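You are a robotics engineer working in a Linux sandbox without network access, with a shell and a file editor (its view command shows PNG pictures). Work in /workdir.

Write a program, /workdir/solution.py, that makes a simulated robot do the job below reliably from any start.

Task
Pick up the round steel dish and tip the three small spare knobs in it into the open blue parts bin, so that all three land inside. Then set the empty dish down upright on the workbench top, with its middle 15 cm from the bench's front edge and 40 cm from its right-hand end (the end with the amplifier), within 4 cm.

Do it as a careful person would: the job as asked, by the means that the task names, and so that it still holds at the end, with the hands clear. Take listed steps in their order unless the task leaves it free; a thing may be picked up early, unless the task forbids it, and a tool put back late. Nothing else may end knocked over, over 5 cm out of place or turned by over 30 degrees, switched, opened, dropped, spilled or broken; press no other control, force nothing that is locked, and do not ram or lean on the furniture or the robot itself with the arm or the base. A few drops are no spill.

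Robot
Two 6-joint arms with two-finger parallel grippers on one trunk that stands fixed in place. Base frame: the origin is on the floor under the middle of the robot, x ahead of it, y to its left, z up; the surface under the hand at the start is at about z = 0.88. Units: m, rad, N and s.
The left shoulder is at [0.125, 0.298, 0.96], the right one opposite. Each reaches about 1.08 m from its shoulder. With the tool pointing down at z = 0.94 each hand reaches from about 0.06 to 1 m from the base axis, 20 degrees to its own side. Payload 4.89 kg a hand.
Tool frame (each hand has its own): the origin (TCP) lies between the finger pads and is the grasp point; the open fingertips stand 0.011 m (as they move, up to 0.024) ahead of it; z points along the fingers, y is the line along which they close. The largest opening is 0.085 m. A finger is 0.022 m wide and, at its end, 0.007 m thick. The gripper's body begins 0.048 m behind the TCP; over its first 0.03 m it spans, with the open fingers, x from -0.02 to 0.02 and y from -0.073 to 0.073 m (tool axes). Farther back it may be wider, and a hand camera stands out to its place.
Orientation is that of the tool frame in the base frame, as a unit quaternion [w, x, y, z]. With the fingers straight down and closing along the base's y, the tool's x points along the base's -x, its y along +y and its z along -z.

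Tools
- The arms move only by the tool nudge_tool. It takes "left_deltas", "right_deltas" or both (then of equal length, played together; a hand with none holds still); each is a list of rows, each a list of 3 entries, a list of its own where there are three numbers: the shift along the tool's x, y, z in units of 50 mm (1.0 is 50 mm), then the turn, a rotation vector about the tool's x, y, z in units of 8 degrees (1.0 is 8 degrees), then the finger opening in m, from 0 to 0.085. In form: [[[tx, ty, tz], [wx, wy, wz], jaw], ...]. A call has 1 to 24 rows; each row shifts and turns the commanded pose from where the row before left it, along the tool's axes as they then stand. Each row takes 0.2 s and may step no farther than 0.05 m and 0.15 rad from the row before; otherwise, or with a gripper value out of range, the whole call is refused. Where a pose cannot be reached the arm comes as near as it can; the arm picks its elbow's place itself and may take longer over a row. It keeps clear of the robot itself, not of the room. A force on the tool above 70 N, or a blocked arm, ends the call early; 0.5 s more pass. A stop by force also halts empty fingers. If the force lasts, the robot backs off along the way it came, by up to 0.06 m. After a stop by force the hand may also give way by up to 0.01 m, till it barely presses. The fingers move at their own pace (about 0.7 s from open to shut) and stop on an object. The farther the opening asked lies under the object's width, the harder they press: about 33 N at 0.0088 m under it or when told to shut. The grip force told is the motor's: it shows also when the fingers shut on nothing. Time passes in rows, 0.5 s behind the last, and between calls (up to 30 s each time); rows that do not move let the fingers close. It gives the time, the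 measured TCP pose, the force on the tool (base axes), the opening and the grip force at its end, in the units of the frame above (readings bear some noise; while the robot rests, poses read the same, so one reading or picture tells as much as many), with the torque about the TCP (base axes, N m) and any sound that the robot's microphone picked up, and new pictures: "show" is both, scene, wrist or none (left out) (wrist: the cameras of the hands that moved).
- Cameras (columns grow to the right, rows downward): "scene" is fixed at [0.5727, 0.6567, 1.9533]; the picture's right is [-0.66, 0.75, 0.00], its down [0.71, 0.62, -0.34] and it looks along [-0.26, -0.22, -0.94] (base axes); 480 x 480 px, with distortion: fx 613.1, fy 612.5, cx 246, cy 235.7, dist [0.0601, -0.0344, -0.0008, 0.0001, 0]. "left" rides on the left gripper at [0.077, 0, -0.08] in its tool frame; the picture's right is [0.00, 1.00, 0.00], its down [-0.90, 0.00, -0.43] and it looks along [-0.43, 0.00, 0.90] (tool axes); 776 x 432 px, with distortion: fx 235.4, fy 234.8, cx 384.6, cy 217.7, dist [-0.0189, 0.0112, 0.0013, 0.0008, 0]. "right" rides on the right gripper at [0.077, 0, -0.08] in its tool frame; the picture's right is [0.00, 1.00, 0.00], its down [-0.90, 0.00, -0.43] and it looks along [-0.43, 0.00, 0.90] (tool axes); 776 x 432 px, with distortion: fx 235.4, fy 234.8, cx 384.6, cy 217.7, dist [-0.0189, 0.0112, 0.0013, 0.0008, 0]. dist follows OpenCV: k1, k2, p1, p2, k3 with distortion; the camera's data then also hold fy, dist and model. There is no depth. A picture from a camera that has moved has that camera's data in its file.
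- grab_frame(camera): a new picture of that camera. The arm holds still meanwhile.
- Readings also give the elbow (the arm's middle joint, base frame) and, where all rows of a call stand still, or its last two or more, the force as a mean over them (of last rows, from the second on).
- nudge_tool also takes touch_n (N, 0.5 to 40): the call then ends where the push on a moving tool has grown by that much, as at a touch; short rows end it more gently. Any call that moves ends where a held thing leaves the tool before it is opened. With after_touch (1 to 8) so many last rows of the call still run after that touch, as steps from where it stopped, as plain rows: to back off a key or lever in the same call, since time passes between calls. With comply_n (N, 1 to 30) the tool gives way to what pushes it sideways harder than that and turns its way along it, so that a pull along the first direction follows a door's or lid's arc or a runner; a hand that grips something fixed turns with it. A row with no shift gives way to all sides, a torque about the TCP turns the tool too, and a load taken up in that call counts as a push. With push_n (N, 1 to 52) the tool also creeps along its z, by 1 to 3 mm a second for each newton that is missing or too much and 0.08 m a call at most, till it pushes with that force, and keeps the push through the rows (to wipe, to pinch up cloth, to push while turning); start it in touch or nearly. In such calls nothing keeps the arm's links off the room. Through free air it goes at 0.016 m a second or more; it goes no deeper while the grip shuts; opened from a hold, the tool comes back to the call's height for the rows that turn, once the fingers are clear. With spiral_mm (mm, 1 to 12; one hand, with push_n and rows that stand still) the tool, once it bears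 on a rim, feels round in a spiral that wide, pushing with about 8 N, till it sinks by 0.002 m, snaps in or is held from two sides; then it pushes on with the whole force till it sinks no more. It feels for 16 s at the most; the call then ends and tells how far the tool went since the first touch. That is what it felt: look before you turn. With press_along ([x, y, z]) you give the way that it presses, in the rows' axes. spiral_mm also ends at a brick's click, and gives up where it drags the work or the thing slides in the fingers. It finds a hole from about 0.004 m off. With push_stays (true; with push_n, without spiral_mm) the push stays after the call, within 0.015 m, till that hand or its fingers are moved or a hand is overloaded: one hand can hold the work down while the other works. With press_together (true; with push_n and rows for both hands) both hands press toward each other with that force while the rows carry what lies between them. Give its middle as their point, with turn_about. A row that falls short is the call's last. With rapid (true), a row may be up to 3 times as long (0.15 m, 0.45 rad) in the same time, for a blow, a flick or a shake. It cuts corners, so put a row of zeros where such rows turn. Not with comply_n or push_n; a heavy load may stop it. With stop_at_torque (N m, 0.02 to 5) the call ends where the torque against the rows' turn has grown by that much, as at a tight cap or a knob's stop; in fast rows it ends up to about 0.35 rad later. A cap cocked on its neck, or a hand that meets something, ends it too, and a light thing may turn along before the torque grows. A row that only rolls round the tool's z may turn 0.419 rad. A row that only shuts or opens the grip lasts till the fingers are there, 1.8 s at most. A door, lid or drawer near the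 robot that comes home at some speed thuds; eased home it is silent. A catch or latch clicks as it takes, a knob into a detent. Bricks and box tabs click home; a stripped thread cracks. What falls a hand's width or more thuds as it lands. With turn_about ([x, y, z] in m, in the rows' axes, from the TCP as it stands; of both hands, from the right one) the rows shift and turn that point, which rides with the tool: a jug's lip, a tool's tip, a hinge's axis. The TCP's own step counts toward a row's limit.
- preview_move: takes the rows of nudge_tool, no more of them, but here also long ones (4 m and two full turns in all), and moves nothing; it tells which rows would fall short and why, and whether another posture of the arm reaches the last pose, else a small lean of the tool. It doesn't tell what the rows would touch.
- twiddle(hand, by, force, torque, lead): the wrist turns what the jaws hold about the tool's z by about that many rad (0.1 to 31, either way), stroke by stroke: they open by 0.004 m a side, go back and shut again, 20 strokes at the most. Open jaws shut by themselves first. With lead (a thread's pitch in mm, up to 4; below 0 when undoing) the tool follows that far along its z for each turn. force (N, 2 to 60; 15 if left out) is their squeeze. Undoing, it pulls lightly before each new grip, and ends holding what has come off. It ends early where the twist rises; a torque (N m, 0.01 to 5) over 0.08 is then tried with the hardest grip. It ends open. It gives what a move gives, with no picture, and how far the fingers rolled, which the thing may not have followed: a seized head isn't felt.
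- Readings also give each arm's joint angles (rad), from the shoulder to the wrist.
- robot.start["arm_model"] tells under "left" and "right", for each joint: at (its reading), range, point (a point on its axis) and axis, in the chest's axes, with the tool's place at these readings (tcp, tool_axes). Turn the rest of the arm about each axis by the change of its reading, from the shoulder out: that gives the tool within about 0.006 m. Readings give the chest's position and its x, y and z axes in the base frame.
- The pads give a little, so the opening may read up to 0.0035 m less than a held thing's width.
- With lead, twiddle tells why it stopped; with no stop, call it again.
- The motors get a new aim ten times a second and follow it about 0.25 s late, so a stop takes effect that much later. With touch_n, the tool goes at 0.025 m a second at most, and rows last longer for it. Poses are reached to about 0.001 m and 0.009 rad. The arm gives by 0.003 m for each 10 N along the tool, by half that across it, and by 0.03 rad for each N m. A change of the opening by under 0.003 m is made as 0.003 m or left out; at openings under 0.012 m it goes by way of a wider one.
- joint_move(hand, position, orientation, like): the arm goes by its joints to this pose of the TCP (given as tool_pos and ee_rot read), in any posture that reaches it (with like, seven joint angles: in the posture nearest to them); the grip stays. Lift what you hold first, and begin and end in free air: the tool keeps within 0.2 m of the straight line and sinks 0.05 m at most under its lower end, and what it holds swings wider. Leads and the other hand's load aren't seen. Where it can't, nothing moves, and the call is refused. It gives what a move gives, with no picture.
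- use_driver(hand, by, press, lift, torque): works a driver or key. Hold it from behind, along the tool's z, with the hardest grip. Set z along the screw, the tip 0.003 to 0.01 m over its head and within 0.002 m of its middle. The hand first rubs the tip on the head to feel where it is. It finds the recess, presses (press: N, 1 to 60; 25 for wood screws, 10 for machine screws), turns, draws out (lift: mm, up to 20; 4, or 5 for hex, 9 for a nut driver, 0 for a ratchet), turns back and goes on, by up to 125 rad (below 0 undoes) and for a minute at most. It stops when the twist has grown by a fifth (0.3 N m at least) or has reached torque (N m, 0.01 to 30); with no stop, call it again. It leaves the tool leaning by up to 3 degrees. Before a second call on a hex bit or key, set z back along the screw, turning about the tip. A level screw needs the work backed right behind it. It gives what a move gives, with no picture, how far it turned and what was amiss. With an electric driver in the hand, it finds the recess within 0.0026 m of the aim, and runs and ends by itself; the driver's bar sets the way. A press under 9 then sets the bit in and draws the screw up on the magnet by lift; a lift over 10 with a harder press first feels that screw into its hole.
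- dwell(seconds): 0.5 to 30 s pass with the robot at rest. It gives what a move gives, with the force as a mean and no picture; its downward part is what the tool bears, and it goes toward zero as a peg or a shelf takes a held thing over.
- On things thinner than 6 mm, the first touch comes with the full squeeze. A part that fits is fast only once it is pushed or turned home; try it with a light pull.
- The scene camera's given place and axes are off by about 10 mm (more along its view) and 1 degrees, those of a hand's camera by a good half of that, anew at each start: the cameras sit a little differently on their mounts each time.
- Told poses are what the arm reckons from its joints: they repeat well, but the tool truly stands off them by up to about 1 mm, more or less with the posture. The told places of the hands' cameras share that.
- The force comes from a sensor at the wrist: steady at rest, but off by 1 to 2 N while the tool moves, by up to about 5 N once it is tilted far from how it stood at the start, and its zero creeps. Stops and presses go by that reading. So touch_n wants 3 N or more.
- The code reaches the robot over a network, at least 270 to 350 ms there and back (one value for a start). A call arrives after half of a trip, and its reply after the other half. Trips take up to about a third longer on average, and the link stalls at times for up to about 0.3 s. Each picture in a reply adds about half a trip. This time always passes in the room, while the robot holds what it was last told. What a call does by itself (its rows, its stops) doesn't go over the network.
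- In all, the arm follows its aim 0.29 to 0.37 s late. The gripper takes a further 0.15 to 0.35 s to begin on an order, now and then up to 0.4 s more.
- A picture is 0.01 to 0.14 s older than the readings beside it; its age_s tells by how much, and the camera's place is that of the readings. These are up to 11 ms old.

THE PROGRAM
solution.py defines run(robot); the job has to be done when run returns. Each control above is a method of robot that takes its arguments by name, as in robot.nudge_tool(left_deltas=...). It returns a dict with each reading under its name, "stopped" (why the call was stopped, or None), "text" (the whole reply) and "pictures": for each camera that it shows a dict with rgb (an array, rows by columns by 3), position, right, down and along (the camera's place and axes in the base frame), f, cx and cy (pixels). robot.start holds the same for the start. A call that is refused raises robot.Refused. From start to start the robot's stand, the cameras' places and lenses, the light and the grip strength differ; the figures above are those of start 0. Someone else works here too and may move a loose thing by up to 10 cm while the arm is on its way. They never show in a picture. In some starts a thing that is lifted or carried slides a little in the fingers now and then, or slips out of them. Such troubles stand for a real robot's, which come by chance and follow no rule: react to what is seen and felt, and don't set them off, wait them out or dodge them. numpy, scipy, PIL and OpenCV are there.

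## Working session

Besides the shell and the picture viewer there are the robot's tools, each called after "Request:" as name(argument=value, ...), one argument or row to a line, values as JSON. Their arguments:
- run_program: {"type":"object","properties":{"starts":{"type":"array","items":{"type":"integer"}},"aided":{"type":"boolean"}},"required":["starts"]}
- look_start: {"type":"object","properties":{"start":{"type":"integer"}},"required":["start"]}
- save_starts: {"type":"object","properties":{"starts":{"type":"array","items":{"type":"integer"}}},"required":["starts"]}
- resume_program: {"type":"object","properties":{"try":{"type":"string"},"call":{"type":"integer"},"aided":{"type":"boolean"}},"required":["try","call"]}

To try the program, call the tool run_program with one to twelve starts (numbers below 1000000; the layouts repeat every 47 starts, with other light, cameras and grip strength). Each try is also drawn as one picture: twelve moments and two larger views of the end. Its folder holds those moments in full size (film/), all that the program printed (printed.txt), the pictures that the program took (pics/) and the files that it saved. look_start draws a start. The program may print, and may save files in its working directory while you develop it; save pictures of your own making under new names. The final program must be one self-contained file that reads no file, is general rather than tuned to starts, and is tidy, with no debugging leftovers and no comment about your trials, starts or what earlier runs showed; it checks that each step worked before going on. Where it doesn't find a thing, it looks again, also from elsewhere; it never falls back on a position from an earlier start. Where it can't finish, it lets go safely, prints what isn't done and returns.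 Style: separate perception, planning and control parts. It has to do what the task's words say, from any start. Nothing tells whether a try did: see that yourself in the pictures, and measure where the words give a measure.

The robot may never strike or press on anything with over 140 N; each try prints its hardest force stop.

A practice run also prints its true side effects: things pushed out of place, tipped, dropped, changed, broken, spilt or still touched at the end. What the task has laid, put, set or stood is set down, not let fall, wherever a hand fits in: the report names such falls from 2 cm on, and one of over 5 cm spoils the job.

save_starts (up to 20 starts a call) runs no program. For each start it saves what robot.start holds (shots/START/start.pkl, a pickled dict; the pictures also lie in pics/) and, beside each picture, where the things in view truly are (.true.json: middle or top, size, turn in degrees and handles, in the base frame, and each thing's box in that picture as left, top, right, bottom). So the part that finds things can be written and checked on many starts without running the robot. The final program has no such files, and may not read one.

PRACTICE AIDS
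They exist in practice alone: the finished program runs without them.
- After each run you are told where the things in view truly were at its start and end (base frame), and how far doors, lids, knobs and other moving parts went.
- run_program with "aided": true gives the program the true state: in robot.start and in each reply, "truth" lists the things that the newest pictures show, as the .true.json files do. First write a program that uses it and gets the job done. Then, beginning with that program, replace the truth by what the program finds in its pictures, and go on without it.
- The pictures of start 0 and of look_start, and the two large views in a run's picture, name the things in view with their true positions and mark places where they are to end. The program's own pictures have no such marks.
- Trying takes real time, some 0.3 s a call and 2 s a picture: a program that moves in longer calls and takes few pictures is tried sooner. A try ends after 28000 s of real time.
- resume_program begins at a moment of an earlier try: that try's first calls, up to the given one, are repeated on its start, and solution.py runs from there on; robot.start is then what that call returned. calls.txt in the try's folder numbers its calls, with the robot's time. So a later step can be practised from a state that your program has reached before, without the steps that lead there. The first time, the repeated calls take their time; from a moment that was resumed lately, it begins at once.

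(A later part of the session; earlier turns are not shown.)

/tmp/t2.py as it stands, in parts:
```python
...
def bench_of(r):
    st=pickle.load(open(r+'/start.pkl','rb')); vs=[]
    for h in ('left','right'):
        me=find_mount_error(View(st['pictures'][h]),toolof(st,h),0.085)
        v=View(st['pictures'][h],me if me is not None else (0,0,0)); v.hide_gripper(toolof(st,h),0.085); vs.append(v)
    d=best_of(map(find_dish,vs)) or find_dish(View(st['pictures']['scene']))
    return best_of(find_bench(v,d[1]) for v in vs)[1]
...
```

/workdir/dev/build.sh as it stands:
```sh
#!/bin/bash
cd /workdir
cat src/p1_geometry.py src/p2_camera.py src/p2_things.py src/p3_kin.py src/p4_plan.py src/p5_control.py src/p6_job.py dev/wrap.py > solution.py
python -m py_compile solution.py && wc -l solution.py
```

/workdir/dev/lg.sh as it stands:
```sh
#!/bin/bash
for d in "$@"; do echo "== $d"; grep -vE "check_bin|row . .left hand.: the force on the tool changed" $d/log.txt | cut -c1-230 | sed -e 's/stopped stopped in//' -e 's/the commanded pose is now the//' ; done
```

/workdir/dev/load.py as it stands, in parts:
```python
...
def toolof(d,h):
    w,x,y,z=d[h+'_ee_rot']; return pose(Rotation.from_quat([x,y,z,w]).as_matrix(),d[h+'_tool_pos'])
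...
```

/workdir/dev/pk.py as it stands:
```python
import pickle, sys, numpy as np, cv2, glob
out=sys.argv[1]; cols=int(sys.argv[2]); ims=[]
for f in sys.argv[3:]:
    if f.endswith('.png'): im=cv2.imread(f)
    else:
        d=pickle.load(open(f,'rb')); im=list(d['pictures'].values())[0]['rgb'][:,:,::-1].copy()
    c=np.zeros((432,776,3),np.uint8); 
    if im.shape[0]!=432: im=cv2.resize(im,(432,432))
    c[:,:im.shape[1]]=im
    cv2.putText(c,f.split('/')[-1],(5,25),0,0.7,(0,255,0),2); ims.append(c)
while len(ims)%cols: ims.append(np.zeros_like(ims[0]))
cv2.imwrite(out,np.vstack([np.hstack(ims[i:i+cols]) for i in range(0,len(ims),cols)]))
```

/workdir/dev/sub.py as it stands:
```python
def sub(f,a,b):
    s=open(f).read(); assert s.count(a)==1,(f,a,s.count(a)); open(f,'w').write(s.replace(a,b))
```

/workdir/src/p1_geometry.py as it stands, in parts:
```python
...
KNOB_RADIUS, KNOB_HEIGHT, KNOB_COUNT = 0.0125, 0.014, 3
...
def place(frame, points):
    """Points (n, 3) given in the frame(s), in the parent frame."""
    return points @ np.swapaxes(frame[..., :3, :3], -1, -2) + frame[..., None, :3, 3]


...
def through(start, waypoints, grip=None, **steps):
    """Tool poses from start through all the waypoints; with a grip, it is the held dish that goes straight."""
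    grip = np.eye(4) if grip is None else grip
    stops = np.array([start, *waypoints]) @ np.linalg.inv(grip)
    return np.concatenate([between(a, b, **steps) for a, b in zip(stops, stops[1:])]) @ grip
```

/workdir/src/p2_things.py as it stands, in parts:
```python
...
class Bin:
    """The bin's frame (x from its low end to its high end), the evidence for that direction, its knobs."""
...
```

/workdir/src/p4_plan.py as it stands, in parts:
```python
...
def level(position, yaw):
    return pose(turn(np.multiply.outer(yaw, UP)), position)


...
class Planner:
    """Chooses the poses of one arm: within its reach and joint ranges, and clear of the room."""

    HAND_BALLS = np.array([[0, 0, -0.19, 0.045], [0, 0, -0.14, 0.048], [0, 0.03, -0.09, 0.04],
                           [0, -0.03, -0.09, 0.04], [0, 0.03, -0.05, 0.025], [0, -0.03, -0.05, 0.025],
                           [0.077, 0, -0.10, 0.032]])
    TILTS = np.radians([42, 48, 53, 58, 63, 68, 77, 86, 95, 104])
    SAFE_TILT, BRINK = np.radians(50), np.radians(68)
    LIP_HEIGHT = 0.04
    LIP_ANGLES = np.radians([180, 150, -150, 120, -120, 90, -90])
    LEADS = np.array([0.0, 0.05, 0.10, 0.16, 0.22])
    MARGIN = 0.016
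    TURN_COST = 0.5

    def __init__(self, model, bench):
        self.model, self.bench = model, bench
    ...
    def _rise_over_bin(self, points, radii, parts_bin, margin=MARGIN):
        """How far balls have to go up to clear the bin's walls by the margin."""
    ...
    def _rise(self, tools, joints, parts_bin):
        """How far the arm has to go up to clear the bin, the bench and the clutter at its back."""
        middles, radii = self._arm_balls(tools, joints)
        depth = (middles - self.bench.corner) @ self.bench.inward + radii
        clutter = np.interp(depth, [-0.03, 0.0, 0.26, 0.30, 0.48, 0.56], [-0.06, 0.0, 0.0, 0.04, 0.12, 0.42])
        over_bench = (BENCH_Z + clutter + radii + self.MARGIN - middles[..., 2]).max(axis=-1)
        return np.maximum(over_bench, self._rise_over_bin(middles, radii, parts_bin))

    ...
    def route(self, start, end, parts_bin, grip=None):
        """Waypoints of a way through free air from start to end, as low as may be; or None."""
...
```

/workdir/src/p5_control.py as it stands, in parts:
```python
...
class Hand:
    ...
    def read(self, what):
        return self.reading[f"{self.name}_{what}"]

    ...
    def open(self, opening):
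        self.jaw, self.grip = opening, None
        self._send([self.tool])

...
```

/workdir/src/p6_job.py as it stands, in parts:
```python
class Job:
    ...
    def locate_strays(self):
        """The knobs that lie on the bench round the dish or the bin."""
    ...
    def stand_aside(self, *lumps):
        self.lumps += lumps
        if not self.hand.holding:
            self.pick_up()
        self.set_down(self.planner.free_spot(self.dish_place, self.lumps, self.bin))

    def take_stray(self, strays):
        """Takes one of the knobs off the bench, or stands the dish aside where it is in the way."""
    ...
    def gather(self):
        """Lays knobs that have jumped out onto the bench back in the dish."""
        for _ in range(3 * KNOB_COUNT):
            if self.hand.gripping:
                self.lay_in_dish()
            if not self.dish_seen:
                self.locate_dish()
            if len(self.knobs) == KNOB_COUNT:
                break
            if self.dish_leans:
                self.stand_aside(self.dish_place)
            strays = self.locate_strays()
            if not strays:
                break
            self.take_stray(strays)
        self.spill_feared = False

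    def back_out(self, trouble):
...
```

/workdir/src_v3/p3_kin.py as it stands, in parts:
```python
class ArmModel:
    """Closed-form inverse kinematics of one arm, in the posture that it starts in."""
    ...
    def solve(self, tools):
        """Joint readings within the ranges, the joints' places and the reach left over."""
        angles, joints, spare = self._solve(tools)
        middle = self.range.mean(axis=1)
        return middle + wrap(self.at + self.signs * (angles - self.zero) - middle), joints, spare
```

```bash
cd /workdir; python dev/pk.py /tmp/a.png 2 runs/017_start5/19.pkl runs/017_start5/20.pkl runs/017_start5/21.pkl runs/017_start5/film/$(ls runs/017_start5/film | sed -n 9p); ls runs/017_start5/film; cat > /tmp/t7.py <<'EOF'
exec(open('/tmp/t2.py').read().split('for r in sys.argv')[0])
r='runs/017_start5'; st=pickle.load(open(r+'/start.pkl','rb')); B=bench_of(r); M=ArmModel(st,'left'); P=Planner(M,B)
a=toolof(pickle.load(open(r+'/19.pkl','rb'))['reading'],'left'); b=toolof(pickle.load(open(r+'/20.pkl','rb'))['reading'],'left')
pb=Bin(level(np.array([0.45,0.7,0.88]),np.pi/2),100)
way=P.route(a,b,pb); print(np.array(way)[:,:3,3])
path=through(a,way,step=0.04,angle=0.11); q,j,_=M.solve(path); rise=P._rise(path,j,pb)
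for t,qq,e,ri in zip(path,q,j['knuckle'],rise): print(t[:3,3],t[:3,2],qq,e,round(ri,3), place(np.linalg.inv(pb.frame),place(t,np.array([[0,0,0.025]])))[0])
EOF
python /tmp/t7.py
```

```text
00_0s.png
01_18s.png
02_38s.png
03_52s.png
04_73s.png
05_90s.png
06_111s.png
07_134s.png
08_158s.png
09_178s.png
10_214s.png
11_245s.png
[[0.533 0.503 1.004]]
[0.41  0.85  1.151] [ 0.23   0.131 -0.964] [-1.208 -0.03   1.655  1.833  1.402  2.117] [0.32  0.726 1.364] -0.151 [0.153 0.034 0.247]
[0.42  0.823 1.14 ] [ 0.207  0.087 -0.975] [-1.166 -0.04   1.676  1.8    1.415  2.06 ] [0.331 0.711 1.359] -0.143 [0.125 0.025 0.235]
[0.429 0.796 1.128] [ 0.179  0.046 -0.983] [-1.12  -0.046  1.695  1.77   1.429  2.008] [0.342 0.696 1.354] -0.134 [0.097 0.017 0.224]
[0.438 0.77  1.117] [ 0.148  0.007 -0.989] [-1.071 -0.049  1.711  1.741  1.444  1.961] [0.355 0.68  1.349] -0.121 [0.07  0.008 0.212]
[0.448 0.743 1.106] [ 0.113 -0.029 -0.993] [-1.019 -0.047  1.725  1.713  1.459  1.917] [0.368 0.665 1.343] -0.121 [ 0.042 -0.001  0.201]
[0.457 0.716 1.095] [ 0.075 -0.061 -0.995] [-0.963 -0.041  1.736  1.688  1.475  1.877] [0.382 0.649 1.336] -0.148 [ 0.015 -0.009  0.19 ]
[0.467 0.69  1.083] [ 0.033 -0.089 -0.995] [-0.906 -0.03   1.744  1.664  1.489  1.841] [0.397 0.633 1.329] -0.131 [-0.013 -0.018  0.178]
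[0.476 0.663 1.072] [-0.01  -0.114 -0.993] [-0.846 -0.015  1.749  1.641  1.503  1.807] [0.413 0.616 1.322] -0.084 [-0.04  -0.026  0.167]
[0.486 0.636 1.061] [-0.056 -0.134 -0.989] [-0.784  0.005  1.75   1.62   1.515  1.776] [0.429 0.599 1.314] -0.062 [-0.067 -0.034  0.156]
[0.495 0.61  1.049] [-0.103 -0.15  -0.983] [-0.721  0.03   1.747  1.599  1.526  1.746] [0.446 0.581 1.305] -0.047 [-0.094 -0.043  0.145]
[0.505 0.583 1.038] [-0.152 -0.161 -0.975] [-0.657  0.059  1.74   1.579  1.536  1.716] [0.464 0.562 1.296] -0.035 [-0.121 -0.051  0.134]
[0.514 0.556 1.027] [-0.201 -0.167 -0.965] [-0.592  0.093  1.729  1.559  1.544  1.687] [0.483 0.543 1.286] -0.027 [-0.148 -0.059  0.122]
[0.524 0.53  1.015] [-0.249 -0.168 -0.954] [-0.528  0.131  1.713  1.538  1.551  1.658] [0.502 0.522 1.276] -0.06 [-0.175 -0.067  0.111]
[0.533 0.503 1.004] [-0.298 -0.165 -0.94 ] [-0.464  0.173  1.691  1.517  1.557  1.627] [0.521 0.501 1.266] -0.073 [-0.201 -0.076  0.1  ]
```

View /tmp/a.png

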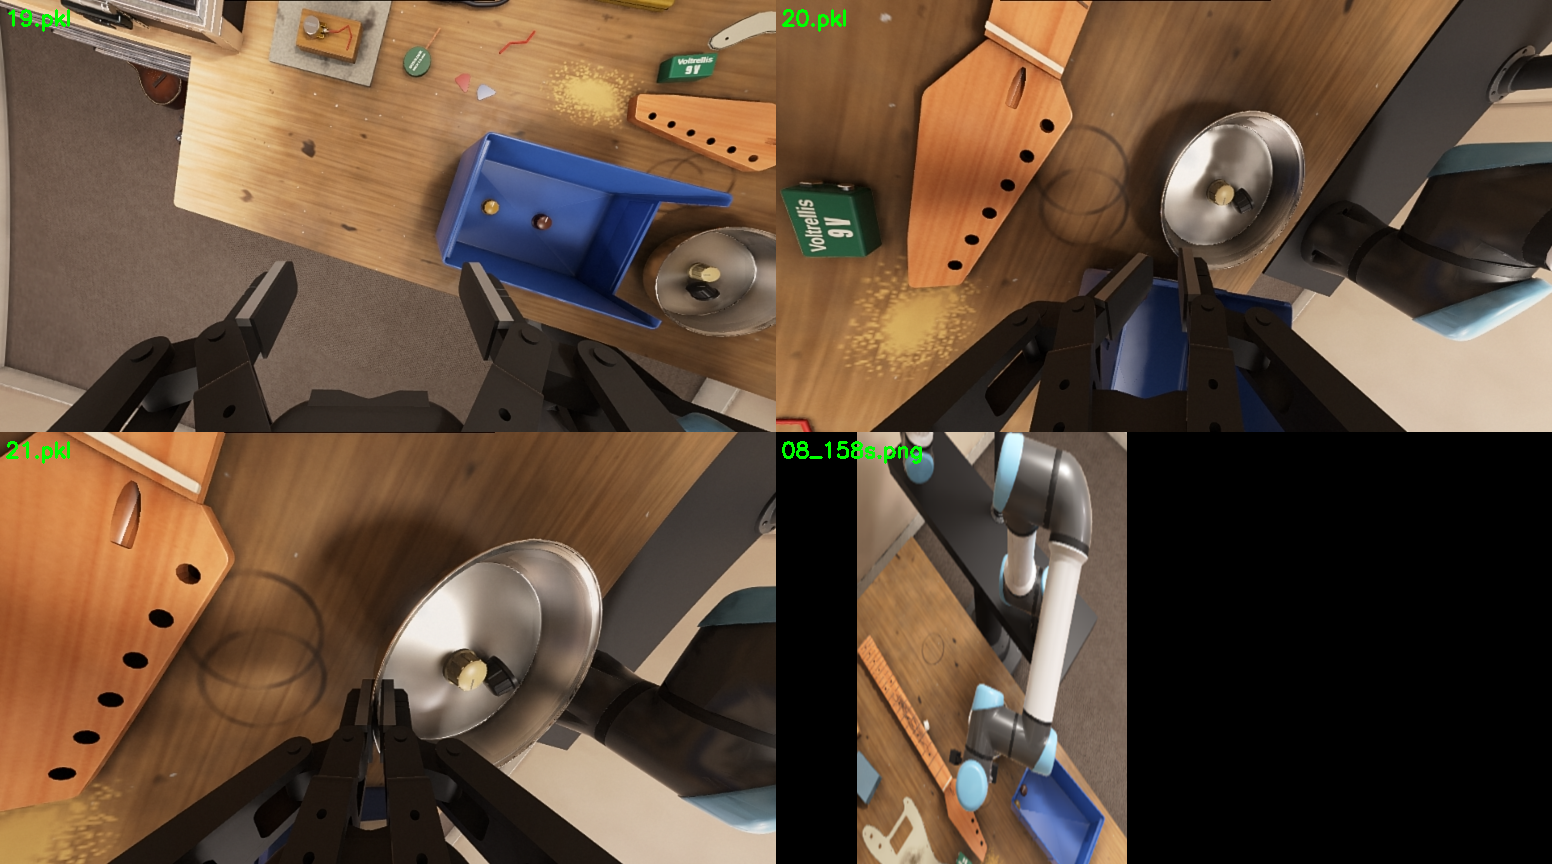

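```bash
cd /workdir; python - <<'EOF'
exec(open('dev/sub.py').read())
P='src/p4_plan.py'; J='src/p6_job.py'
sub(P,'''                           [0.077, 0, -0.10, 0.032]])
''','''                           [0.077, 0, -0.10, 0.032]])
    FINGER_BALLS, FINGER_RADIUS = np.array([[0, 0.028, 0.005], [0, -0.028, 0.005]]), 0.024
''')
sub(P,'''        return np.maximum(over_bench, self._rise_over_bin(middles, radii, parts_bin))''','''        return np.max([over_bench, self._rise_over_bin(middles, radii, parts_bin),
                       self._rise_over_bin(place(tools, self.FINGER_BALLS), self.FINGER_RADIUS, parts_bin)], axis=0)''')
sub(J,'''            if len(self.knobs) == KNOB_COUNT:
                break
            if self.dish_leans:
                self.stand_aside(self.dish_place)
            strays = self.locate_strays()
            if not strays:
                break
            self.take_stray(strays)
''','''            if len(self.knobs) == KNOB_COUNT:
                break
            strays = self.locate_strays()
            if self.dish_leans:
                self.stand_aside(self.dish_place, *strays)
            elif strays:
                self.take_stray(strays)
            else:
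                break
''')
EOF
python /tmp/t7.py | head -3; cat dev/tp.py; time python dev/tp.py 30 5 2>&1 | tail -32
```

```text
[[0.533 0.503 1.162]
 [0.533 0.503 1.004]]
[0.41  0.85  1.162] [ 0.23   0.131 -0.964] [-1.208 -0.031  1.627  1.804  1.402  2.117] [0.32  0.726 1.375] -0.11 [0.153 0.034 0.258]
exec(open('dev/load.py').read())
import sys
rng=np.random.default_rng(int(sys.argv[2]) if len(sys.argv)>2 else 0)
N=int(sys.argv[1])
def setup(s):
    d,T=shot(s); F=truebin(T); b=Bin(F,1000); b.contents=list(place(F,np.array([[-0.03,0,0.014],[0.05,0,0.014]])))
    w=T['workbench top']; a=np.radians(w['yaw']+90); c=np.array(w.get('centre',w.get('top')))
    dish=np.array([*T['steel parts dish']['centre'][:2],RIM_Z])
    v,_=start_view(s,'right'); f=find_bench(v,dish)
    if f is None: v,_=start_view(s,'left'); f=find_bench(v,dish)
    knobs=[np.array(T[n+' spare knob']['centre']) for n in('white','black','cream')]
    return d,b,f[1],dish,knobs
def describe(pour,G,b):
    D=np.linalg.inv(b.frame)@pour@np.linalg.inv(G); n=D[-1,:3,2]; ld=-unit(UP-n*n[2]); l=np.linalg.inv(D[-1,:3,:3])@ld
    lips=D[:,:3,3]+0.074*D[:,:3,:3]@l
    return 'lip %s lead %.0f h %s psi %.0f phi %.0f'%((lips[7,:2]*1000).round(),np.linalg.norm(lips[0,:2]-lips[7,:2])*1000,(lips[:,2]*1000).round().astype(int),np.degrees(np.arctan2(n[1],n[0])),np.degrees(np.arctan2(l[1],l[0])))
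for s in (0,3,1,2,4):
    d,b0,bench,dish0,knobs0=setup(s); P=Planner(ArmModel(d,'left'),bench)
    for k in range(N):
        b,dish,knobs=b0,dish0,knobs0; note=''
        if k:
            while True:
                sh=rng.uniform(0.04,0.1)*heading(rng.uniform(0,7))
                if k%2: 
                    b=Bin(shifted(b0.frame,sh),1000); b.contents=[c+sh for c in b0.contents]
                else: dish=dish0+sh; knobs=[c+sh for c in knobs0]
                l=place(np.linalg.inv(b.frame),dish[None])[0]
                if np.hypot(max(abs(l[0])-0.1175,0),max(abs(l[1])-0.075,0))>0.08 and bench.measure(dish)[1]>0.08 and bench.measure(b.frame[:3,3])[1]>0.08: break
            note=('bin ' if k%2 else 'dish ')+str((np.array([sh@bench.along,sh@bench.inward])*100).round())
        t0=time.time(); pours={side:P.pours(pinch(side),b) for side in(1,-1)}; t1=time.time()
        o=next(P.takings(toolof(d,'left'),dish,knobs,b,pours),None); t2=time.time()
        if o is None: print(s,note,'NO TAKING',[len(v) for v in pours.values()]); continue
        ap,side,tool=o; G=pinch(side); up=shifted(tool,HOVER*UP)
        ap2,pour=next(P.pour_from(up,G,b,pours[side]))
        pl=next(P.placings(pour[0],G,bench.spot(0.4,0.15),b),None)
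        Df=np.linalg.inv(b.frame)@tool@np.linalg.inv(G)
        print(s,note,'side',side,'pinch %.0f'%np.degrees(np.arctan2(Df[1,0],Df[0,0])),len(ap2),'turn %.0f'%np.degrees(P.effort(up,pour[0])*2),describe(pour,G,b),'place',pl and (len(pl[0]),round(np.degrees(P.effort(pour[0],pl[1])*2))),'%.1f %.1f %.1f'%(t1-t0,t2-t1,time.time()-t2))
Traceback (most recent call last):
  File "/workdir/dev/tp.py", line 18, in <module>
    d,b0,bench,dish0,knobs0=setup(s); P=Planner(ArmModel(d,'left'),bench)
                            ~~~~~^^^
  File "/workdir/dev/tp.py", line 9, in setup
    v,_=start_view(s,'right'); f=find_bench(v,dish)
                                 ~~~~~~~~~~^^^^^^^^
  File "src/p2_things.py", line 251, in find_bench
    foot = np.append(dish[:2, 3], BENCH_Z)
                     ~~~~^^^^^^^
IndexError: too many indices for array: array is 1-dimensional, but 2 were indexed
real	0m0.730s
user	0m0.789s
sys	0m0.154s
```

```bash
cd /workdir; sed -i 's/find_bench(v,dish)/find_bench(v,level(dish,0.0))/g; s/P.takings(toolof(d,.left.),dish,/P.takings(toolof(d,"left"),level(dish,0.0),/' dev/tp.py; time python dev/tp.py 12 5 > /tmp/tp.txt 2>&1; grep -c side /tmp/tp.txt; grep -E "NO|Error|None" /tmp/tp.txt; grep -E "^[0-9]  side" /tmp/tp.txt
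```

```text
60
0  side 1 pinch 50 2 turn 53 lip [-40. -15.] lead 37 h [141 101  85  80  75  69  56  47  45  64] psi -75 phi -150 place (3, 53) 2.2 0.0 0.0
3  side -1 pinch -80 2 turn 37 lip [-20.  15.] lead 37 h [141 101  85  80  75  69  56  40  45  54] psi 75 phi 150 place (3, 60) 1.8 0.0 0.0
1  side -1 pinch -175 2 turn 42 lip [-20.  20.] lead 62 h [141 101  68  58  47  40  40  40  43  52] psi 90 phi -150 place (3, 36) 1.9 0.0 0.0
2  side -1 pinch -175 2 turn 38 lip [-20.  20.] lead 37 h [141 101  68  58  47  40  40  40  43  52] psi 90 phi -150 place (3, 40) 2.2 0.0 0.0
4  side -1 pinch -175 2 turn 37 lip [-20.  20.] lead 37 h [141 101  68  58  47  40  40  40  43  52] psi 90 phi -150 place (3, 40) 2.1 0.0 0.0
real	2m9.499s
user	1m59.164s
sys	0m10.102s
```

```bash
cd /workdir; dev/build.sh
```

```text
1425 solution.py
```

Request:
run_program(
  starts=[30,31,32,33,34,35,36,37,38,39,40,41],
  aided=true,
)

```text
start 30: the program ran to its end; ended at 75 s after 36 calls; force stops 0; side effects: none; picture: runs/018_start30/film.png
truly, at the start (base frame, m): steel parts dish middle [0.7, 0.007, 0.901], turned -135.0 degrees; knob bin middle [0.884, 0.177, 0.942], turned -45.0 degrees; white spare knob middle [0.718, 0.025, 0.901], turned -135.0 degrees; black spare knob middle [0.7, -0.021, 0.901], turned -135.0 degrees; cream spare knob middle [0.672, 0.007, 0.901], turned -135.0 degrees; workbench top top [0.986, -0.124, 0.88], turned -135.0 degrees
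truly, at the end (base frame, m): steel parts dish middle [0.54, -0.148, 0.901], turned -111.0 degrees; knob bin middle [0.884, 0.177, 0.942], turned -45.0 degrees; white spare knob middle [0.825, 0.196, 0.891], turned 177.0 degrees; black spare knob middle [0.809, 0.165, 0.895], turned 31.0 degrees; cream spare knob middle [0.862, 0.233, 0.891], turned -6.0 degrees; workbench top top [0.986, -0.124, 0.88], turned -135.0 degrees; gold spare knob middle [0.919, 0.212, 0.891], turned -135.0 degrees; brown spare knob middle [0.863, 0.156, 0.891], turned -135.0 degrees; blue plectrum middle [1.074, 0.141, 0.881], turned -35.0 degrees; red plectrum middle [1.102, 0.164, 0.881], turned -105.0 degrees; wire offcut middle [1.112, 0.077, 0.882], turned -95.0 degrees; desoldering wick middle [1.171, 0.193, 0.884], turned -65.0 degrees; green nine-volt battery middle [0.968, -0.079, 0.888], turned -120.0 degrees; guitar lead plug middle [1.217, 0.135, 0.887], turned -44.0 degrees; red hookup wire middle [1.246, 0.292, 0.908], turned -135.0 degrees; battery test key middle [1.08, -0.083, 0.909], slid to -0.0 (shut 0.0, open 0.002)
truly, parts that move: battery test key slides from 0 (shut) to 2 (open) mm: -0 at the start, -0 to -0 on the way, -0 at the end; second bench drawer slides from 0 (shut) to 360 (open) mm: 0 at the start, 0 to 0 on the way, 0 at the end
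Done: the three knobs are in the bin and the empty dish stands at its place.

start 31: the program ran to its end; ended at 64 s after 32 calls; force stops 0; side effects: none; picture: runs/018_start31/film.png
truly, at the start (base frame, m): steel parts dish middle [0.44, 0.5, 0.901], turned -90.0 degrees; knob bin middle [0.45, 0.75, 0.942], turned 0.0 degrees; white spare knob middle [0.44, 0.525, 0.901], turned -90.0 degrees; black spare knob middle [0.46, 0.48, 0.901], turned -90.0 degrees; cream spare knob middle [0.42, 0.48, 0.901], turned -90.0 degrees; workbench top top [0.735, 0.61, 0.88], turned -90.0 degrees
truly, at the end (base frame, m): steel parts dish middle [0.437, 0.28, 0.901], turned -91.0 degrees; knob bin middle [0.45, 0.75, 0.942], turned 0.0 degrees; white spare knob middle [0.405, 0.725, 0.891], turned 68.0 degrees; black spare knob middle [0.394, 0.68, 0.895], turned 132.0 degrees; cream spare knob middle [0.451, 0.786, 0.891], turned -109.0 degrees; brown spare knob middle [0.45, 0.72, 0.891], turned -90.0 degrees; gold spare knob middle [0.453, 0.809, 0.891], turned -85.0 degrees
truly, parts that move: battery test key slides from 0 (shut) to 2 (open) mm: -0 at the start, -0 to -0 on the way, -0 at the end
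Done: the three knobs are in the bin and the empty dish stands at its place.

start 32: the program ran to its end; ended at 489 s after 285 calls; force stops 0; side effects: none; picture: runs/018_start32/film.png
truly, at the start (base frame, m): steel parts dish middle [0.7, 0.007, 0.901], turned -135.0 degrees; knob bin middle [0.884, 0.177, 0.942], turned -45.0 degrees; white spare knob middle [0.718, 0.025, 0.901], turned -135.0 degrees; black spare knob middle [0.7, -0.021, 0.901], turned -135.0 degrees; cream spare knob middle [0.672, 0.007, 0.901], turned -135.0 degrees; workbench top top [0.986, -0.124, 0.88], turned -135.0 degrees
truly, at the end (base frame, m): steel parts dish middle [0.543, -0.148, 0.901], turned -135.0 degrees; knob bin middle [0.884, 0.177, 0.942], turned -45.0 degrees; white spare knob middle [0.853, 0.215, 0.891], turned 23.0 degrees; black spare knob middle [0.815, 0.158, 0.891], turned -74.0 degrees; cream spare knob middle [0.839, 0.164, 0.895], turned 1.0 degrees; workbench top top [0.986, -0.124, 0.88], turned -135.0 degrees; gold spare knob middle [0.919, 0.212, 0.891], turned -135.0 degrees; brown spare knob middle [0.863, 0.156, 0.891], turned -135.0 degrees; blue plectrum middle [1.074, 0.141, 0.881], turned -35.0 degrees; red plectrum middle [1.102, 0.164, 0.881], turned -105.0 degrees; wire offcut middle [1.112, 0.077, 0.882], turned -95.0 degrees; desoldering wick middle [1.171, 0.193, 0.884], turned -65.0 degrees; green nine-volt battery middle [0.968, -0.079, 0.888], turned -120.0 degrees; guitar lead plug middle [1.217, 0.135, 0.887], turned -44.0 degrees; red hookup wire middle [1.246, 0.292, 0.908], turned -135.0 degrees; battery test key middle [1.08, -0.083, 0.909], slid to -0.0 (shut 0.0, open 0.002)
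truly, parts that move: battery test key slides from 0 (shut) to 2 (open) mm: -0 at the start, -0 to -0 on the way, -0 at the end; second bench drawer slides from 0 (shut) to 360 (open) mm: 0 at the start, 0 to 0 on the way, 0 at the end
Trouble: the dish slipped out of the fingers.
Trouble: the dish slipped out of the fingers.
Trouble: the dish slipped out of the fingers.
Trouble: the dish has slid 11 mm in the fingers.
Trouble: the dish slipped out of the fingers.
Done: the three knobs are in the bin and the empty dish stands at its place.

start 33: the program ran to its end; ended at 66 s after 32 calls; force stops 0; side effects: none; picture: runs/018_start33/film.png
truly, at the start (base frame, m): steel parts dish middle [0.44, 0.5, 0.901], turned -90.0 degrees; knob bin middle [0.45, 0.75, 0.942], turned 0.0 degrees; white spare knob middle [0.44, 0.525, 0.901], turned -90.0 degrees; black spare knob middle [0.46, 0.48, 0.901], turned -90.0 degrees; cream spare knob middle [0.42, 0.48, 0.901], turned -90.0 degrees; workbench top top [0.735, 0.61, 0.88], turned -90.0 degrees
truly, at the end (base frame, m): steel parts dish middle [0.439, 0.274, 0.901], turned -89.0 degrees; knob bin middle [0.45, 0.75, 0.942], turned 0.0 degrees; white spare knob middle [0.4, 0.771, 0.891], turned 108.0 degrees; black spare knob middle [0.466, 0.782, 0.891], turned -84.0 degrees; cream spare knob middle [0.392, 0.683, 0.895], turned -46.0 degrees; workbench top top [0.735, 0.61, 0.88], turned -90.0 degrees; brown spare knob middle [0.45, 0.72, 0.891], turned -90.0 degrees; gold spare knob middle [0.447, 0.805, 0.891], turned -89.0 degrees; blue plectrum middle [0.61, 0.859, 0.881], turned 10.0 degrees; red plectrum middle [0.614, 0.895, 0.881], turned -60.0 degrees; wire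 offcut middle [0.682, 0.84, 0.882], turned -50.0 degrees; green nine-volt battery middle [0.69, 0.629, 0.888], turned -75.0 degrees; desoldering wick middle [0.641, 0.964, 0.884], turned -20.0 degrees
truly, parts that move: battery test key slides from 0 (shut) to 2 (open) mm: -0 at the start, -0 to -0 on the way, -0 at the end
Done: the three knobs are in the bin and the empty dish stands at its place.

start 34: the program ran to its end; ended at 74 s after 34 calls; force stops 0; side effects: none; picture: runs/018_start34/film.png
truly, at the start (base frame, m): steel parts dish middle [0.7, 0.007, 0.901], turned -135.0 degrees; knob bin middle [0.884, 0.177, 0.942], turned -45.0 degrees; white spare knob middle [0.718, 0.025, 0.901], turned -135.0 degrees; black spare knob middle [0.7, -0.021, 0.901], turned -135.0 degrees; cream spare knob middle [0.672, 0.007, 0.901], turned -135.0 degrees; workbench top top [0.986, -0.124, 0.88], turned -135.0 degrees
truly, at the end (base frame, m): steel parts dish middle [0.539, -0.151, 0.901], turned -145.0 degrees; knob bin middle [0.884, 0.177, 0.942], turned -45.0 degrees; white spare knob middle [0.872, 0.232, 0.891], turned -61.0 degrees; black spare knob middle [0.829, 0.189, 0.891], turned -105.0 degrees; cream spare knob middle [0.901, 0.225, 0.891], turned -168.0 degrees; workbench top top [0.986, -0.124, 0.88], turned -135.0 degrees; gold spare knob middle [0.919, 0.212, 0.891], turned -135.0 degrees; brown spare knob middle [0.863, 0.152, 0.891], turned -137.0 degrees; blue plectrum middle [1.074, 0.141, 0.881], turned -35.0 degrees; red plectrum middle [1.103, 0.163, 0.881], turned -105.0 degrees; wire offcut middle [1.112, 0.077, 0.882], turned -95.0 degrees; desoldering wick middle [1.171, 0.193, 0.884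], turned -65.0 degrees; green nine-volt battery middle [0.968, -0.079, 0.888], turned -120.0 degrees; guitar lead plug middle [1.217, 0.135, 0.887], turned -44.0 degrees; red hookup wire middle [1.246, 0.292, 0.908], turned -135.0 degrees; battery test key middle [1.08, -0.083, 0.909], slid to -0.0 (shut 0.0, open 0.002)
truly, parts that move: battery test key slides from 0 (shut) to 2 (open) mm: -0 at the start, -0 to -0 on the way, -0 at the end; second bench drawer slides from 0 (shut) to 360 (open) mm: 0 at the start, 0 to 0 on the way, 0 at the end
Done: the three knobs are in the bin and the empty dish stands at its place.

start 35: the program ran to its end; ended at 68 s after 33 calls; force stops 0; side effects: none; picture: runs/018_start35/film.png
truly, at the start (base frame, m): steel parts dish middle [0.44, 0.5, 0.901], turned -90.0 degrees; knob bin middle [0.45, 0.75, 0.942], turned 0.0 degrees; white spare knob middle [0.44, 0.525, 0.901], turned -90.0 degrees; black spare knob middle [0.46, 0.48, 0.901], turned -90.0 degrees; cream spare knob middle [0.42, 0.48, 0.901], turned -90.0 degrees; workbench top top [0.735, 0.61, 0.88], turned -90.0 degrees
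truly, at the end (base frame, m): steel parts dish middle [0.444, 0.275, 0.901], turned 13.0 degrees; knob bin middle [0.45, 0.75, 0.942], turned 0.0 degrees; white spare knob middle [0.392, 0.652, 0.895], turned 63.0 degrees; black spare knob middle [0.42, 0.745, 0.891], turned 75.0 degrees; cream spare knob middle [0.435, 0.76, 0.895], turned -21.0 degrees; workbench top top [0.735, 0.61, 0.88], turned -90.0 degrees; brown spare knob middle [0.45, 0.72, 0.891], turned -90.0 degrees; gold spare knob middle [0.45, 0.8, 0.891], turned -90.0 degrees; blue plectrum middle [0.61, 0.859, 0.881], turned 10.0 degrees; red plectrum middle [0.614, 0.895, 0.881], turned -60.0 degrees; green nine-volt battery middle [0.691, 0.628, 0.888], turned -75.0 degrees; desoldering wick middle [0.642, 0.964, 0.884], turned -20.0 degrees
truly, parts that move: battery test key slides from 0 (shut) to 2 (open) mm: -0 at the start, -0 to -0 on the way, -0 at the end
Done: the three knobs are in the bin and the empty dish stands at its place.

start 36: the program ran to its end; ended at 71 s after 33 calls; force stops 0; side effects: none; picture: runs/018_start36/film.png
truly, at the start (base frame, m): steel parts dish middle [0.7, 0.007, 0.901], turned -135.0 degrees; knob bin middle [0.884, 0.177, 0.942], turned -45.0 degrees; white spare knob middle [0.718, 0.025, 0.901], turned -135.0 degrees; black spare knob middle [0.7, -0.021, 0.901], turned -135.0 degrees; cream spare knob middle [0.672, 0.007, 0.901], turned -135.0 degrees; workbench top top [0.986, -0.124, 0.88], turned -135.0 degrees
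truly, at the end (base frame, m): steel parts dish middle [0.539, -0.145, 0.901], turned -135.0 degrees; knob bin middle [0.884, 0.177, 0.942], turned -45.0 degrees; white spare knob middle [0.913, 0.278, 0.895], turned -27.0 degrees; black spare knob middle [0.83, 0.194, 0.891], turned -93.0 degrees; cream spare knob middle [0.834, 0.162, 0.891], turned 173.0 degrees; workbench top top [0.986, -0.124, 0.88], turned -135.0 degrees; gold spare knob middle [0.919, 0.212, 0.891], turned -135.0 degrees; brown spare knob middle [0.869, 0.145, 0.891], turned -137.0 degrees; blue plectrum middle [1.074, 0.141, 0.881], turned -35.0 degrees; red plectrum middle [1.102, 0.164, 0.881], turned -105.0 degrees; wire offcut middle [1.112, 0.077, 0.882], turned -95.0 degrees; desoldering wick middle [1.171, 0.193, 0.884], turned -65.0 degrees; green nine-volt battery middle [0.968, -0.079, 0.888], turned -120.0 degrees; guitar lead plug middle [1.217, 0.135, 0.887], turned -44.0 degrees; red hookup wire middle [1.246, 0.292, 0.908], turned -135.0 degrees; battery test key middle [1.08, -0.083, 0.909], slid to -0.0 (shut 0.0, open 0.002)
truly, parts that move: battery test key slides from 0 (shut) to 2 (open) mm: -0 at the start, -0 to -0 on the way, -0 at the end; second bench drawer slides from 0 (shut) to 360 (open) mm: 0 at the start, 0 to 0 on the way, 0 at the end
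Done: the three knobs are in the bin and the empty dish stands at its place.

start 37: the program ran to its end; ended at 112 s after 66 calls; force stops 0; side effects: none; picture: runs/018_start37/film.png
truly, at the start (base frame, m): steel parts dish middle [0.44, 0.5, 0.901], turned -90.0 degrees; knob bin middle [0.45, 0.75, 0.942], turned 0.0 degrees; white spare knob middle [0.44, 0.525, 0.901], turned -90.0 degrees; black spare knob middle [0.46, 0.48, 0.901], turned -90.0 degrees; cream spare knob middle [0.42, 0.48, 0.901], turned -90.0 degrees; workbench top top [0.735, 0.61, 0.88], turned -90.0 degrees
truly, at the end (base frame, m): steel parts dish middle [0.438, 0.277, 0.901], turned -80.0 degrees; knob bin middle [0.45, 0.75, 0.942], turned 0.0 degrees; white spare knob middle [0.431, 0.767, 0.891], turned -22.0 degrees; black spare knob middle [0.426, 0.719, 0.891], turned 170.0 degrees; cream spare knob middle [0.402, 0.729, 0.895], turned -45.0 degrees; workbench top top [0.735, 0.61, 0.88], turned -90.0 degrees; brown spare knob middle [0.452, 0.72, 0.891], turned -89.0 degrees; gold spare knob middle [0.45, 0.8, 0.891], turned -90.0 degrees; blue plectrum middle [0.61, 0.859, 0.881], turned 10.0 degrees; red plectrum middle [0.614, 0.895, 0.881], turned -60.0 degrees; green nine-volt battery middle [0.691, 0.628, 0.888], turned -75.0 degrees; desoldering wick middle [0.642, 0.964, 0.884], turned -20.0 degrees
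truly, parts that move: battery test key slides from 0 (shut) to 2 (open) mm: -0 at the start, -0 to -0 on the way, -0 at the end
Trouble: the dish has slid 10 mm in the fingers.
Trouble: the dish slipped out of the fingers.
Done: the three knobs are in the bin and the empty dish stands at its place.

start 38: the program ran to its end; ended at 112 s after 58 calls; force stops 0; side effects: none; picture: runs/018_start38/film.png
truly, at the start (base frame, m): steel parts dish middle [0.7, 0.007, 0.901], turned -135.0 degrees; knob bin middle [0.884, 0.177, 0.942], turned -45.0 degrees; white spare knob middle [0.718, 0.025, 0.901], turned -135.0 degrees; black spare knob middle [0.7, -0.021, 0.901], turned -135.0 degrees; cream spare knob middle [0.672, 0.007, 0.901], turned -135.0 degrees; workbench top top [0.986, -0.124, 0.88], turned -135.0 degrees
truly, at the end (base frame, m): steel parts dish middle [0.543, -0.152, 0.901], turned -122.0 degrees; knob bin middle [0.884, 0.177, 0.942], turned -45.0 degrees; white spare knob middle [0.824, 0.189, 0.895], turned -100.0 degrees; black spare knob middle [0.842, 0.181, 0.891], turned -118.0 degrees; cream spare knob middle [0.843, 0.217, 0.891], turned 151.0 degrees; workbench top top [0.986, -0.124, 0.88], turned -135.0 degrees; brown spare knob middle [0.863, 0.156, 0.891], turned -135.0 degrees; gold spare knob middle [0.919, 0.212, 0.891], turned -135.0 degrees; blue plectrum middle [1.074, 0.141, 0.881], turned -35.0 degrees; red plectrum middle [1.102, 0.164, 0.881], turned -105.0 degrees; wire offcut middle [1.112, 0.077, 0.882], turned -95.0 degrees; green nine-volt battery middle [0.968, -0.079, 0.888], turned -120.0 degrees; desoldering wick middle [1.171, 0.193, 0.884], turned -65.0 degrees
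truly, parts that move: battery test key slides from 0 (shut) to 2 (open) mm: -0 at the start, -0 to -0 on the way, -0 at the end; second bench drawer slides from 0 (shut) to 360 (open) mm: 0 at the start, 0 to 0 on the way, 0 at the end
Trouble: the dish slipped out of the fingers.
Done: the three knobs are in the bin and the empty dish stands at its place.

start 39: the program ran to its end; ended at 66 s after 32 calls; force stops 0; side effects: none; picture: runs/018_start39/film.png
truly, at the start (base frame, m): steel parts dish middle [0.44, 0.5, 0.901], turned -90.0 degrees; knob bin middle [0.45, 0.75, 0.942], turned 0.0 degrees; white spare knob middle [0.44, 0.525, 0.901], turned -90.0 degrees; black spare knob middle [0.46, 0.48, 0.901], turned -90.0 degrees; cream spare knob middle [0.42, 0.48, 0.901], turned -90.0 degrees; workbench top top [0.735, 0.61, 0.88], turned -90.0 degrees
truly, at the end (base frame, m): steel parts dish middle [0.442, 0.272, 0.901], turned -76.0 degrees; knob bin middle [0.45, 0.75, 0.942], turned 0.0 degrees; white spare knob middle [0.427, 0.682, 0.891], turned 72.0 degrees; black spare knob middle [0.406, 0.834, 0.891], turned 41.0 degrees; cream spare knob middle [0.441, 0.765, 0.895], turned 69.0 degrees; workbench top top [0.735, 0.61, 0.88], turned -90.0 degrees; brown spare knob middle [0.45, 0.72, 0.891], turned -90.0 degrees; gold spare knob middle [0.45, 0.8, 0.891], turned -90.0 degrees; blue plectrum middle [0.61, 0.859, 0.881], turned 10.0 degrees; red plectrum middle [0.614, 0.895, 0.881], turned -60.0 degrees; wire offcut middle [0.682, 0.84, 0.882], turned -50.0 degrees; green nine-volt battery middle [0.691, 0.628, 0.888], turned -75.0 degrees; desoldering wick middle [0.642, 0.964, 0.884], turned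 -20.0 degrees
truly, parts that move: battery test key slides from 0 (shut) to 2 (open) mm: -0 at the start, -0 to -0 on the way, -0 at the end
Done: the three knobs are in the bin and the empty dish stands at its place.

start 40: the program ran to its end; ended at 73 s after 34 calls; force stops 0; side effects: none; picture: runs/018_start40/film.png
truly, at the start (base frame, m): steel parts dish middle [0.7, 0.007, 0.901], turned -135.0 degrees; knob bin middle [0.884, 0.177, 0.942], turned -45.0 degrees; white spare knob middle [0.718, 0.025, 0.901], turned -135.0 degrees; black spare knob middle [0.7, -0.021, 0.901], turned -135.0 degrees; cream spare knob middle [0.672, 0.007, 0.901], turned -135.0 degrees; workbench top top [0.986, -0.124, 0.88], turned -135.0 degrees
truly, at the end (base frame, m): steel parts dish middle [0.553, -0.156, 0.901], turned -145.0 degrees; knob bin middle [0.884, 0.177, 0.942], turned -45.0 degrees; white spare knob middle [0.82, 0.1, 0.895], turned -101.0 degrees; black spare knob middle [0.834, 0.203, 0.891], turned -93.0 degrees; cream spare knob middle [0.825, 0.145, 0.891], turned 2.0 degrees; workbench top top [0.986, -0.124, 0.88], turned -135.0 degrees; gold spare knob middle [0.919, 0.212, 0.891], turned -135.0 degrees; brown spare knob middle [0.863, 0.156, 0.891], turned -135.0 degrees; blue plectrum middle [1.074, 0.141, 0.881], turned -35.0 degrees; red plectrum middle [1.103, 0.163, 0.881], turned -105.0 degrees; wire offcut middle [1.112, 0.077, 0.882], turned -95.0 degrees; desoldering wick middle [1.171, 0.193, 0.884], turned -65.0 degrees; green nine-volt battery middle [0.968, -0.079, 0.888], turned -120.0 degrees
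truly, parts that move: battery test key slides from 0 (shut) to 2 (open) mm: -0 at the start, -0 to -0 on the way, -0 at the end; second bench drawer slides from 0 (shut) to 360 (open) mm: 0 at the start, 0 to 0 on the way, 0 at the end
Done: the three knobs are in the bin and the empty dish stands at its place.

start 41: the program ran to its end; ended at 69 s after 33 calls; force stops 0; side effects: none; picture: runs/018_start41/film.png
truly, at the start (base frame, m): steel parts dish middle [0.44, 0.5, 0.901], turned -90.0 degrees; knob bin middle [0.45, 0.75, 0.942], turned 0.0 degrees; white spare knob middle [0.44, 0.525, 0.901], turned -90.0 degrees; black spare knob middle [0.46, 0.48, 0.901], turned -90.0 degrees; cream spare knob middle [0.42, 0.48, 0.901], turned -90.0 degrees; workbench top top [0.735, 0.61, 0.88], turned -90.0 degrees
truly, at the end (base frame, m): steel parts dish middle [0.443, 0.275, 0.901], turned -91.0 degrees; knob bin middle [0.45, 0.75, 0.942], turned 0.0 degrees; white spare knob middle [0.421, 0.77, 0.895], turned 57.0 degrees; black spare knob middle [0.475, 0.807, 0.891], turned -68.0 degrees; cream spare knob middle [0.406, 0.668, 0.891], turned -92.0 degrees; workbench top top [0.735, 0.61, 0.88], turned -90.0 degrees; brown spare knob middle [0.45, 0.72, 0.891], turned -90.0 degrees; gold spare knob middle [0.449, 0.8, 0.891], turned -90.0 degrees; blue plectrum middle [0.61, 0.859, 0.881], turned 10.0 degrees; red plectrum middle [0.614, 0.895, 0.881], turned -60.0 degrees; wire offcut middle [0.682, 0.84, 0.882], turned -50.0 degrees; green nine-volt battery middle [0.691, 0.628, 0.888], turned -75.0 degrees; desoldering wick middle [0.642, 0.964, 0.884], turned -20.0 degrees
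truly, parts that move: battery test key slides from 0 (shut) to 2 (open) mm: -0 at the start, -0 to -0 on the way, -0 at the end
Done: the three knobs are in the bin and the empty dish stands at its place.
```

```bash
cd /workdir; dev/lg.sh runs/018_start32 | cut -c1-150 | grep -v "strays \[\]" | head -70; dev/lg.sh runs/018_start37 runs/018_start38| cut -c1-150 | grep -B2 -A2 "left the"
```

```text
== runs/018_start32
t10 bin 0.97 lead 1244 err [-4. -5.] -0 [[50.0, -0.0], [-28.0, 0.0]]
t20 dish 0.71 knobs 3 lean 0 err [1. 2.]
t29 held slip [ 2. -0.  0.] [ 0.  0. -3.] true [ 0.  0. -0.] o 2.9 F 26
t34  row 8 (left hand): the held thing left the tool;   heard: thud at [ 0.67  -0.051  1.07 ] open 0.0
t44 dish 0.74 knobs 2 lean 0 err [-5. -2.]
t71 dish 0.61 knobs 2 lean 0 err [1. 3.]
t79 bin 0.95 lead 1383 err [-4. -4.] -1 [[50.0, 0.0], [-30.0, 0.0]]
t89 dish 0.63 knobs 1 lean 0 err [-1.  0.]
t98 held slip [ 2. -0. -1.] [ 0.  0. -3.] true [-0.  0.  0.] o 2.9 F 25
t105 stage slip [ 1. -3.  0.] [ 0.  0. -6.] true [ 1. -0.  3.] o 2.9 F 25 lip [-20.  20.  40.] psi 90 phi -150
t118 poured, knobs 0 slip [ 1. -7.  1.] [ 1.  0. -9.] true [ 4. -0.  7.] o 2.9 F 25 wh [-751, -107, 7] 0 2.0 bl [-62, 35, 11] 180 -74.0 cr [-41, 23, 1
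t125 hover slip [ 1. -6. -0.] [  1.   0. -10.] true [5. 0. 7.] o 2.9 F 26
t130 down -0.0003 slip [ 2. -6.  0.] [ 1.  0. -9.] true [4. 1. 6.] o 2.9 F 25
t134 dish 0.65 knobs 0 lean 0 err [-2.  0.]
t141 count 4 of 5 wh [-751, -107, 7] 0 2.0 bl [-62, 35, 11] 180 -74.0 cr [-41, 23, 15] 99 1.0 br [-30, 0, 11] 0 -135.0 go [49, 0, 11] 0 -135.0
t144 count 4 of 5 wh [-751, -107, 7] 0 2.0 bl [-62, 35, 11] 180 -74.0 cr [-41, 23, 15] 99 1.0 br [-30, 0, 11] 0 -135.0 go [49, 0, 11] 0 -135.0
t148 count 4 of 5 wh [-751, -107, 7] 0 2.0 bl [-62, 35, 11] 180 -74.0 cr [-41, 23, 15] 99 1.0 br [-30, 0, 11] 0 -135.0 go [49, 0, 11] 0 -135.0
t153 strays [[0.422, -0.429, 0.887]]
t160 stray seen off by [6. 0. 0.]
t168 took 0.02
t178 dish 0.76 knobs 1 lean 0 err [-1.  1.]
t212 dish 0.66 knobs 1 lean 0 err [-1.  0.]
t220 held slip [ 0. -1.  2.] [ 0.  0. -2.] true [4. 0. 1.] o 4.0 F 27
t224  row 6 (left hand): the held thing left the tool;    at [ 0.497 -0.205  1.066] open 0.0
t234 dish 0.75 knobs 1 lean 0 err [-4. -1.]
t264 dish 0.64 knobs 1 lean 0 err [-0.  0.]
t273 held slip [ 1. -0. -1.] [ 0.  0. -3.] true [-0.  0.  1.] o 2.9 F 25
t277  row 7 (left hand): the held thing left the tool;    at [ 0.468 -0.232  1.07 ] open 0.0
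t287 dish 0.72 knobs 1 lean 0 err [-5. -1.]
t316 dish 0.65 knobs 1 lean 0 err [-1. -1.]
t325 bin 0.94 lead 1502 err [-4. -4.] -1 [[-40.0, 23.0], [-63.0, 36.0], [50.0, -1.0], [-30.0, 0.0]]
t335 dish 0.64 knobs 1 lean 0 err [-1. -1.]
t344 held slip [ 1. -0. -3.] [ 0. -0.  0.] true [-2.  0.  0.] o 4.8 F 28
t354 stage slip [ 1. -8. -3.] [  2.   0. -11.] true [ 0. -1. 10.] o 2.9 F 25 lip [10. 20. 40.] psi 90 phi -150
t363 hover slip [  0. -10.  -4.] [  2.  -0. -14.] true [ 4. -0. 13.] o 2.9 F 26
t368 down -0.0002 slip [  1. -10.  -4.] [  2.   0. -14.] true [ 3.  1. 12.] o 2.9 F 26
t372 dish 0.66 knobs 1 lean 0 err [-0.  1.]
t374 dish 0.64 knobs 1 lean 0 err [-0.  1.]
t383 held slip [ 2. -1. -5.] [ 0.  0. -6.] true [-3.  0.  4.] o 2.9 F 26
t388  row 8 (left hand): the held thing left the tool;    at [ 0.408 -0.241  1.072] open 0.0
t398 dish 0.67 knobs 1 lean 0 err [-3.  1.]
t429 dish 0.64 knobs 1 lean 0 err [-0.  0.]
t439 held slip [ 1. -0.  0.] [ 0.  0. -3.] true [1. 0. 0.] o 4.8 F 28
t450 stage slip [1. 1. 3.] [-0.  0. -3.] true [ 1. -0.  1.] o 4.0 F 27 lip [10. 20. 40.] psi 90 phi -150
t463 poured, knobs 0 slip [ 0. -1.  4.] [ 0.  0. -3.] true [ 3. -0.  1.] o 4.0 F 27 wh [5, 49, 11] 0 23.0 bl [-62, 35, 11] 180 -74.0 cr [-41, 23, 15] 
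t471 hover slip [ 1. -1.  2.] [ 0.  0. -6.] true [3. 1. 4.] o 2.9 F 26
t476 down -0.0002 slip [ 2. -1.  2.] [ 0.  0. -6.] true [3. 1. 4.] o 2.9 F 26
t480 dish 0.67 knobs 0 lean 0 err [-1.  1.]
t488 count 5 of 5 wh [5, 49, 11] 0 23.0 bl [-62, 35, 11] 180 -74.0 cr [-41, 23, 15] 99 1.0 br [-30, 0, 11] 0 -135.0 go [49, 0, 11] 0 -135.0
t58 stage slip [1. 2. 4.] [-0.  0. -2.] true [2. 0. 1.] o 3.5 F 31 lip [-20.  15.  40.] psi 75 phi 150
t70 poured, knobs 0 slip [1. 5. 4.] [-0.  0. -1.] true [1. 0. 1.] o 2.9 F 30 wh [17, 19, 11] 180 -22.0 bl [-31, 24, 11] 180 170.0 cr [-21, 48, 15] 99 
t77  row 23 (left hand): the held thing left the tool;   at [0.509 0.29  0.951] open 0.0
t84 dish 0.72 knobs 0 lean 0 err [ 1. -3.]
t88 dish 0.76 knobs 0 lean 0 err [ 0. -2.]
--
t55 stage slip [ 1. -2. -2.] [ 0.  0. -1.] true [-0. -1.  1.] o 3.6 F 29 lip [-20.  20.  40.] psi 90 phi -150
t68 poured, knobs 0 slip [ 1. -7. -3.] [ 0.  0. -2.] true [ 2. -0.  1.] o 2.8 F 29 wh [-34, 51, 15] 99 -100.0 bl [-27, 33, 11] 0 -118.0 cr [-1, 57, 11
t74  row 22 (left hand): the held thing left the tool;   at [ 0.536 -0.206  0.955] open 0.0
t83 dish 0.72 knobs 0 lean 0 err [-4.  2.]
t86 dish 0.67 knobs 0 lean 0 err [-3.  1.]
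```

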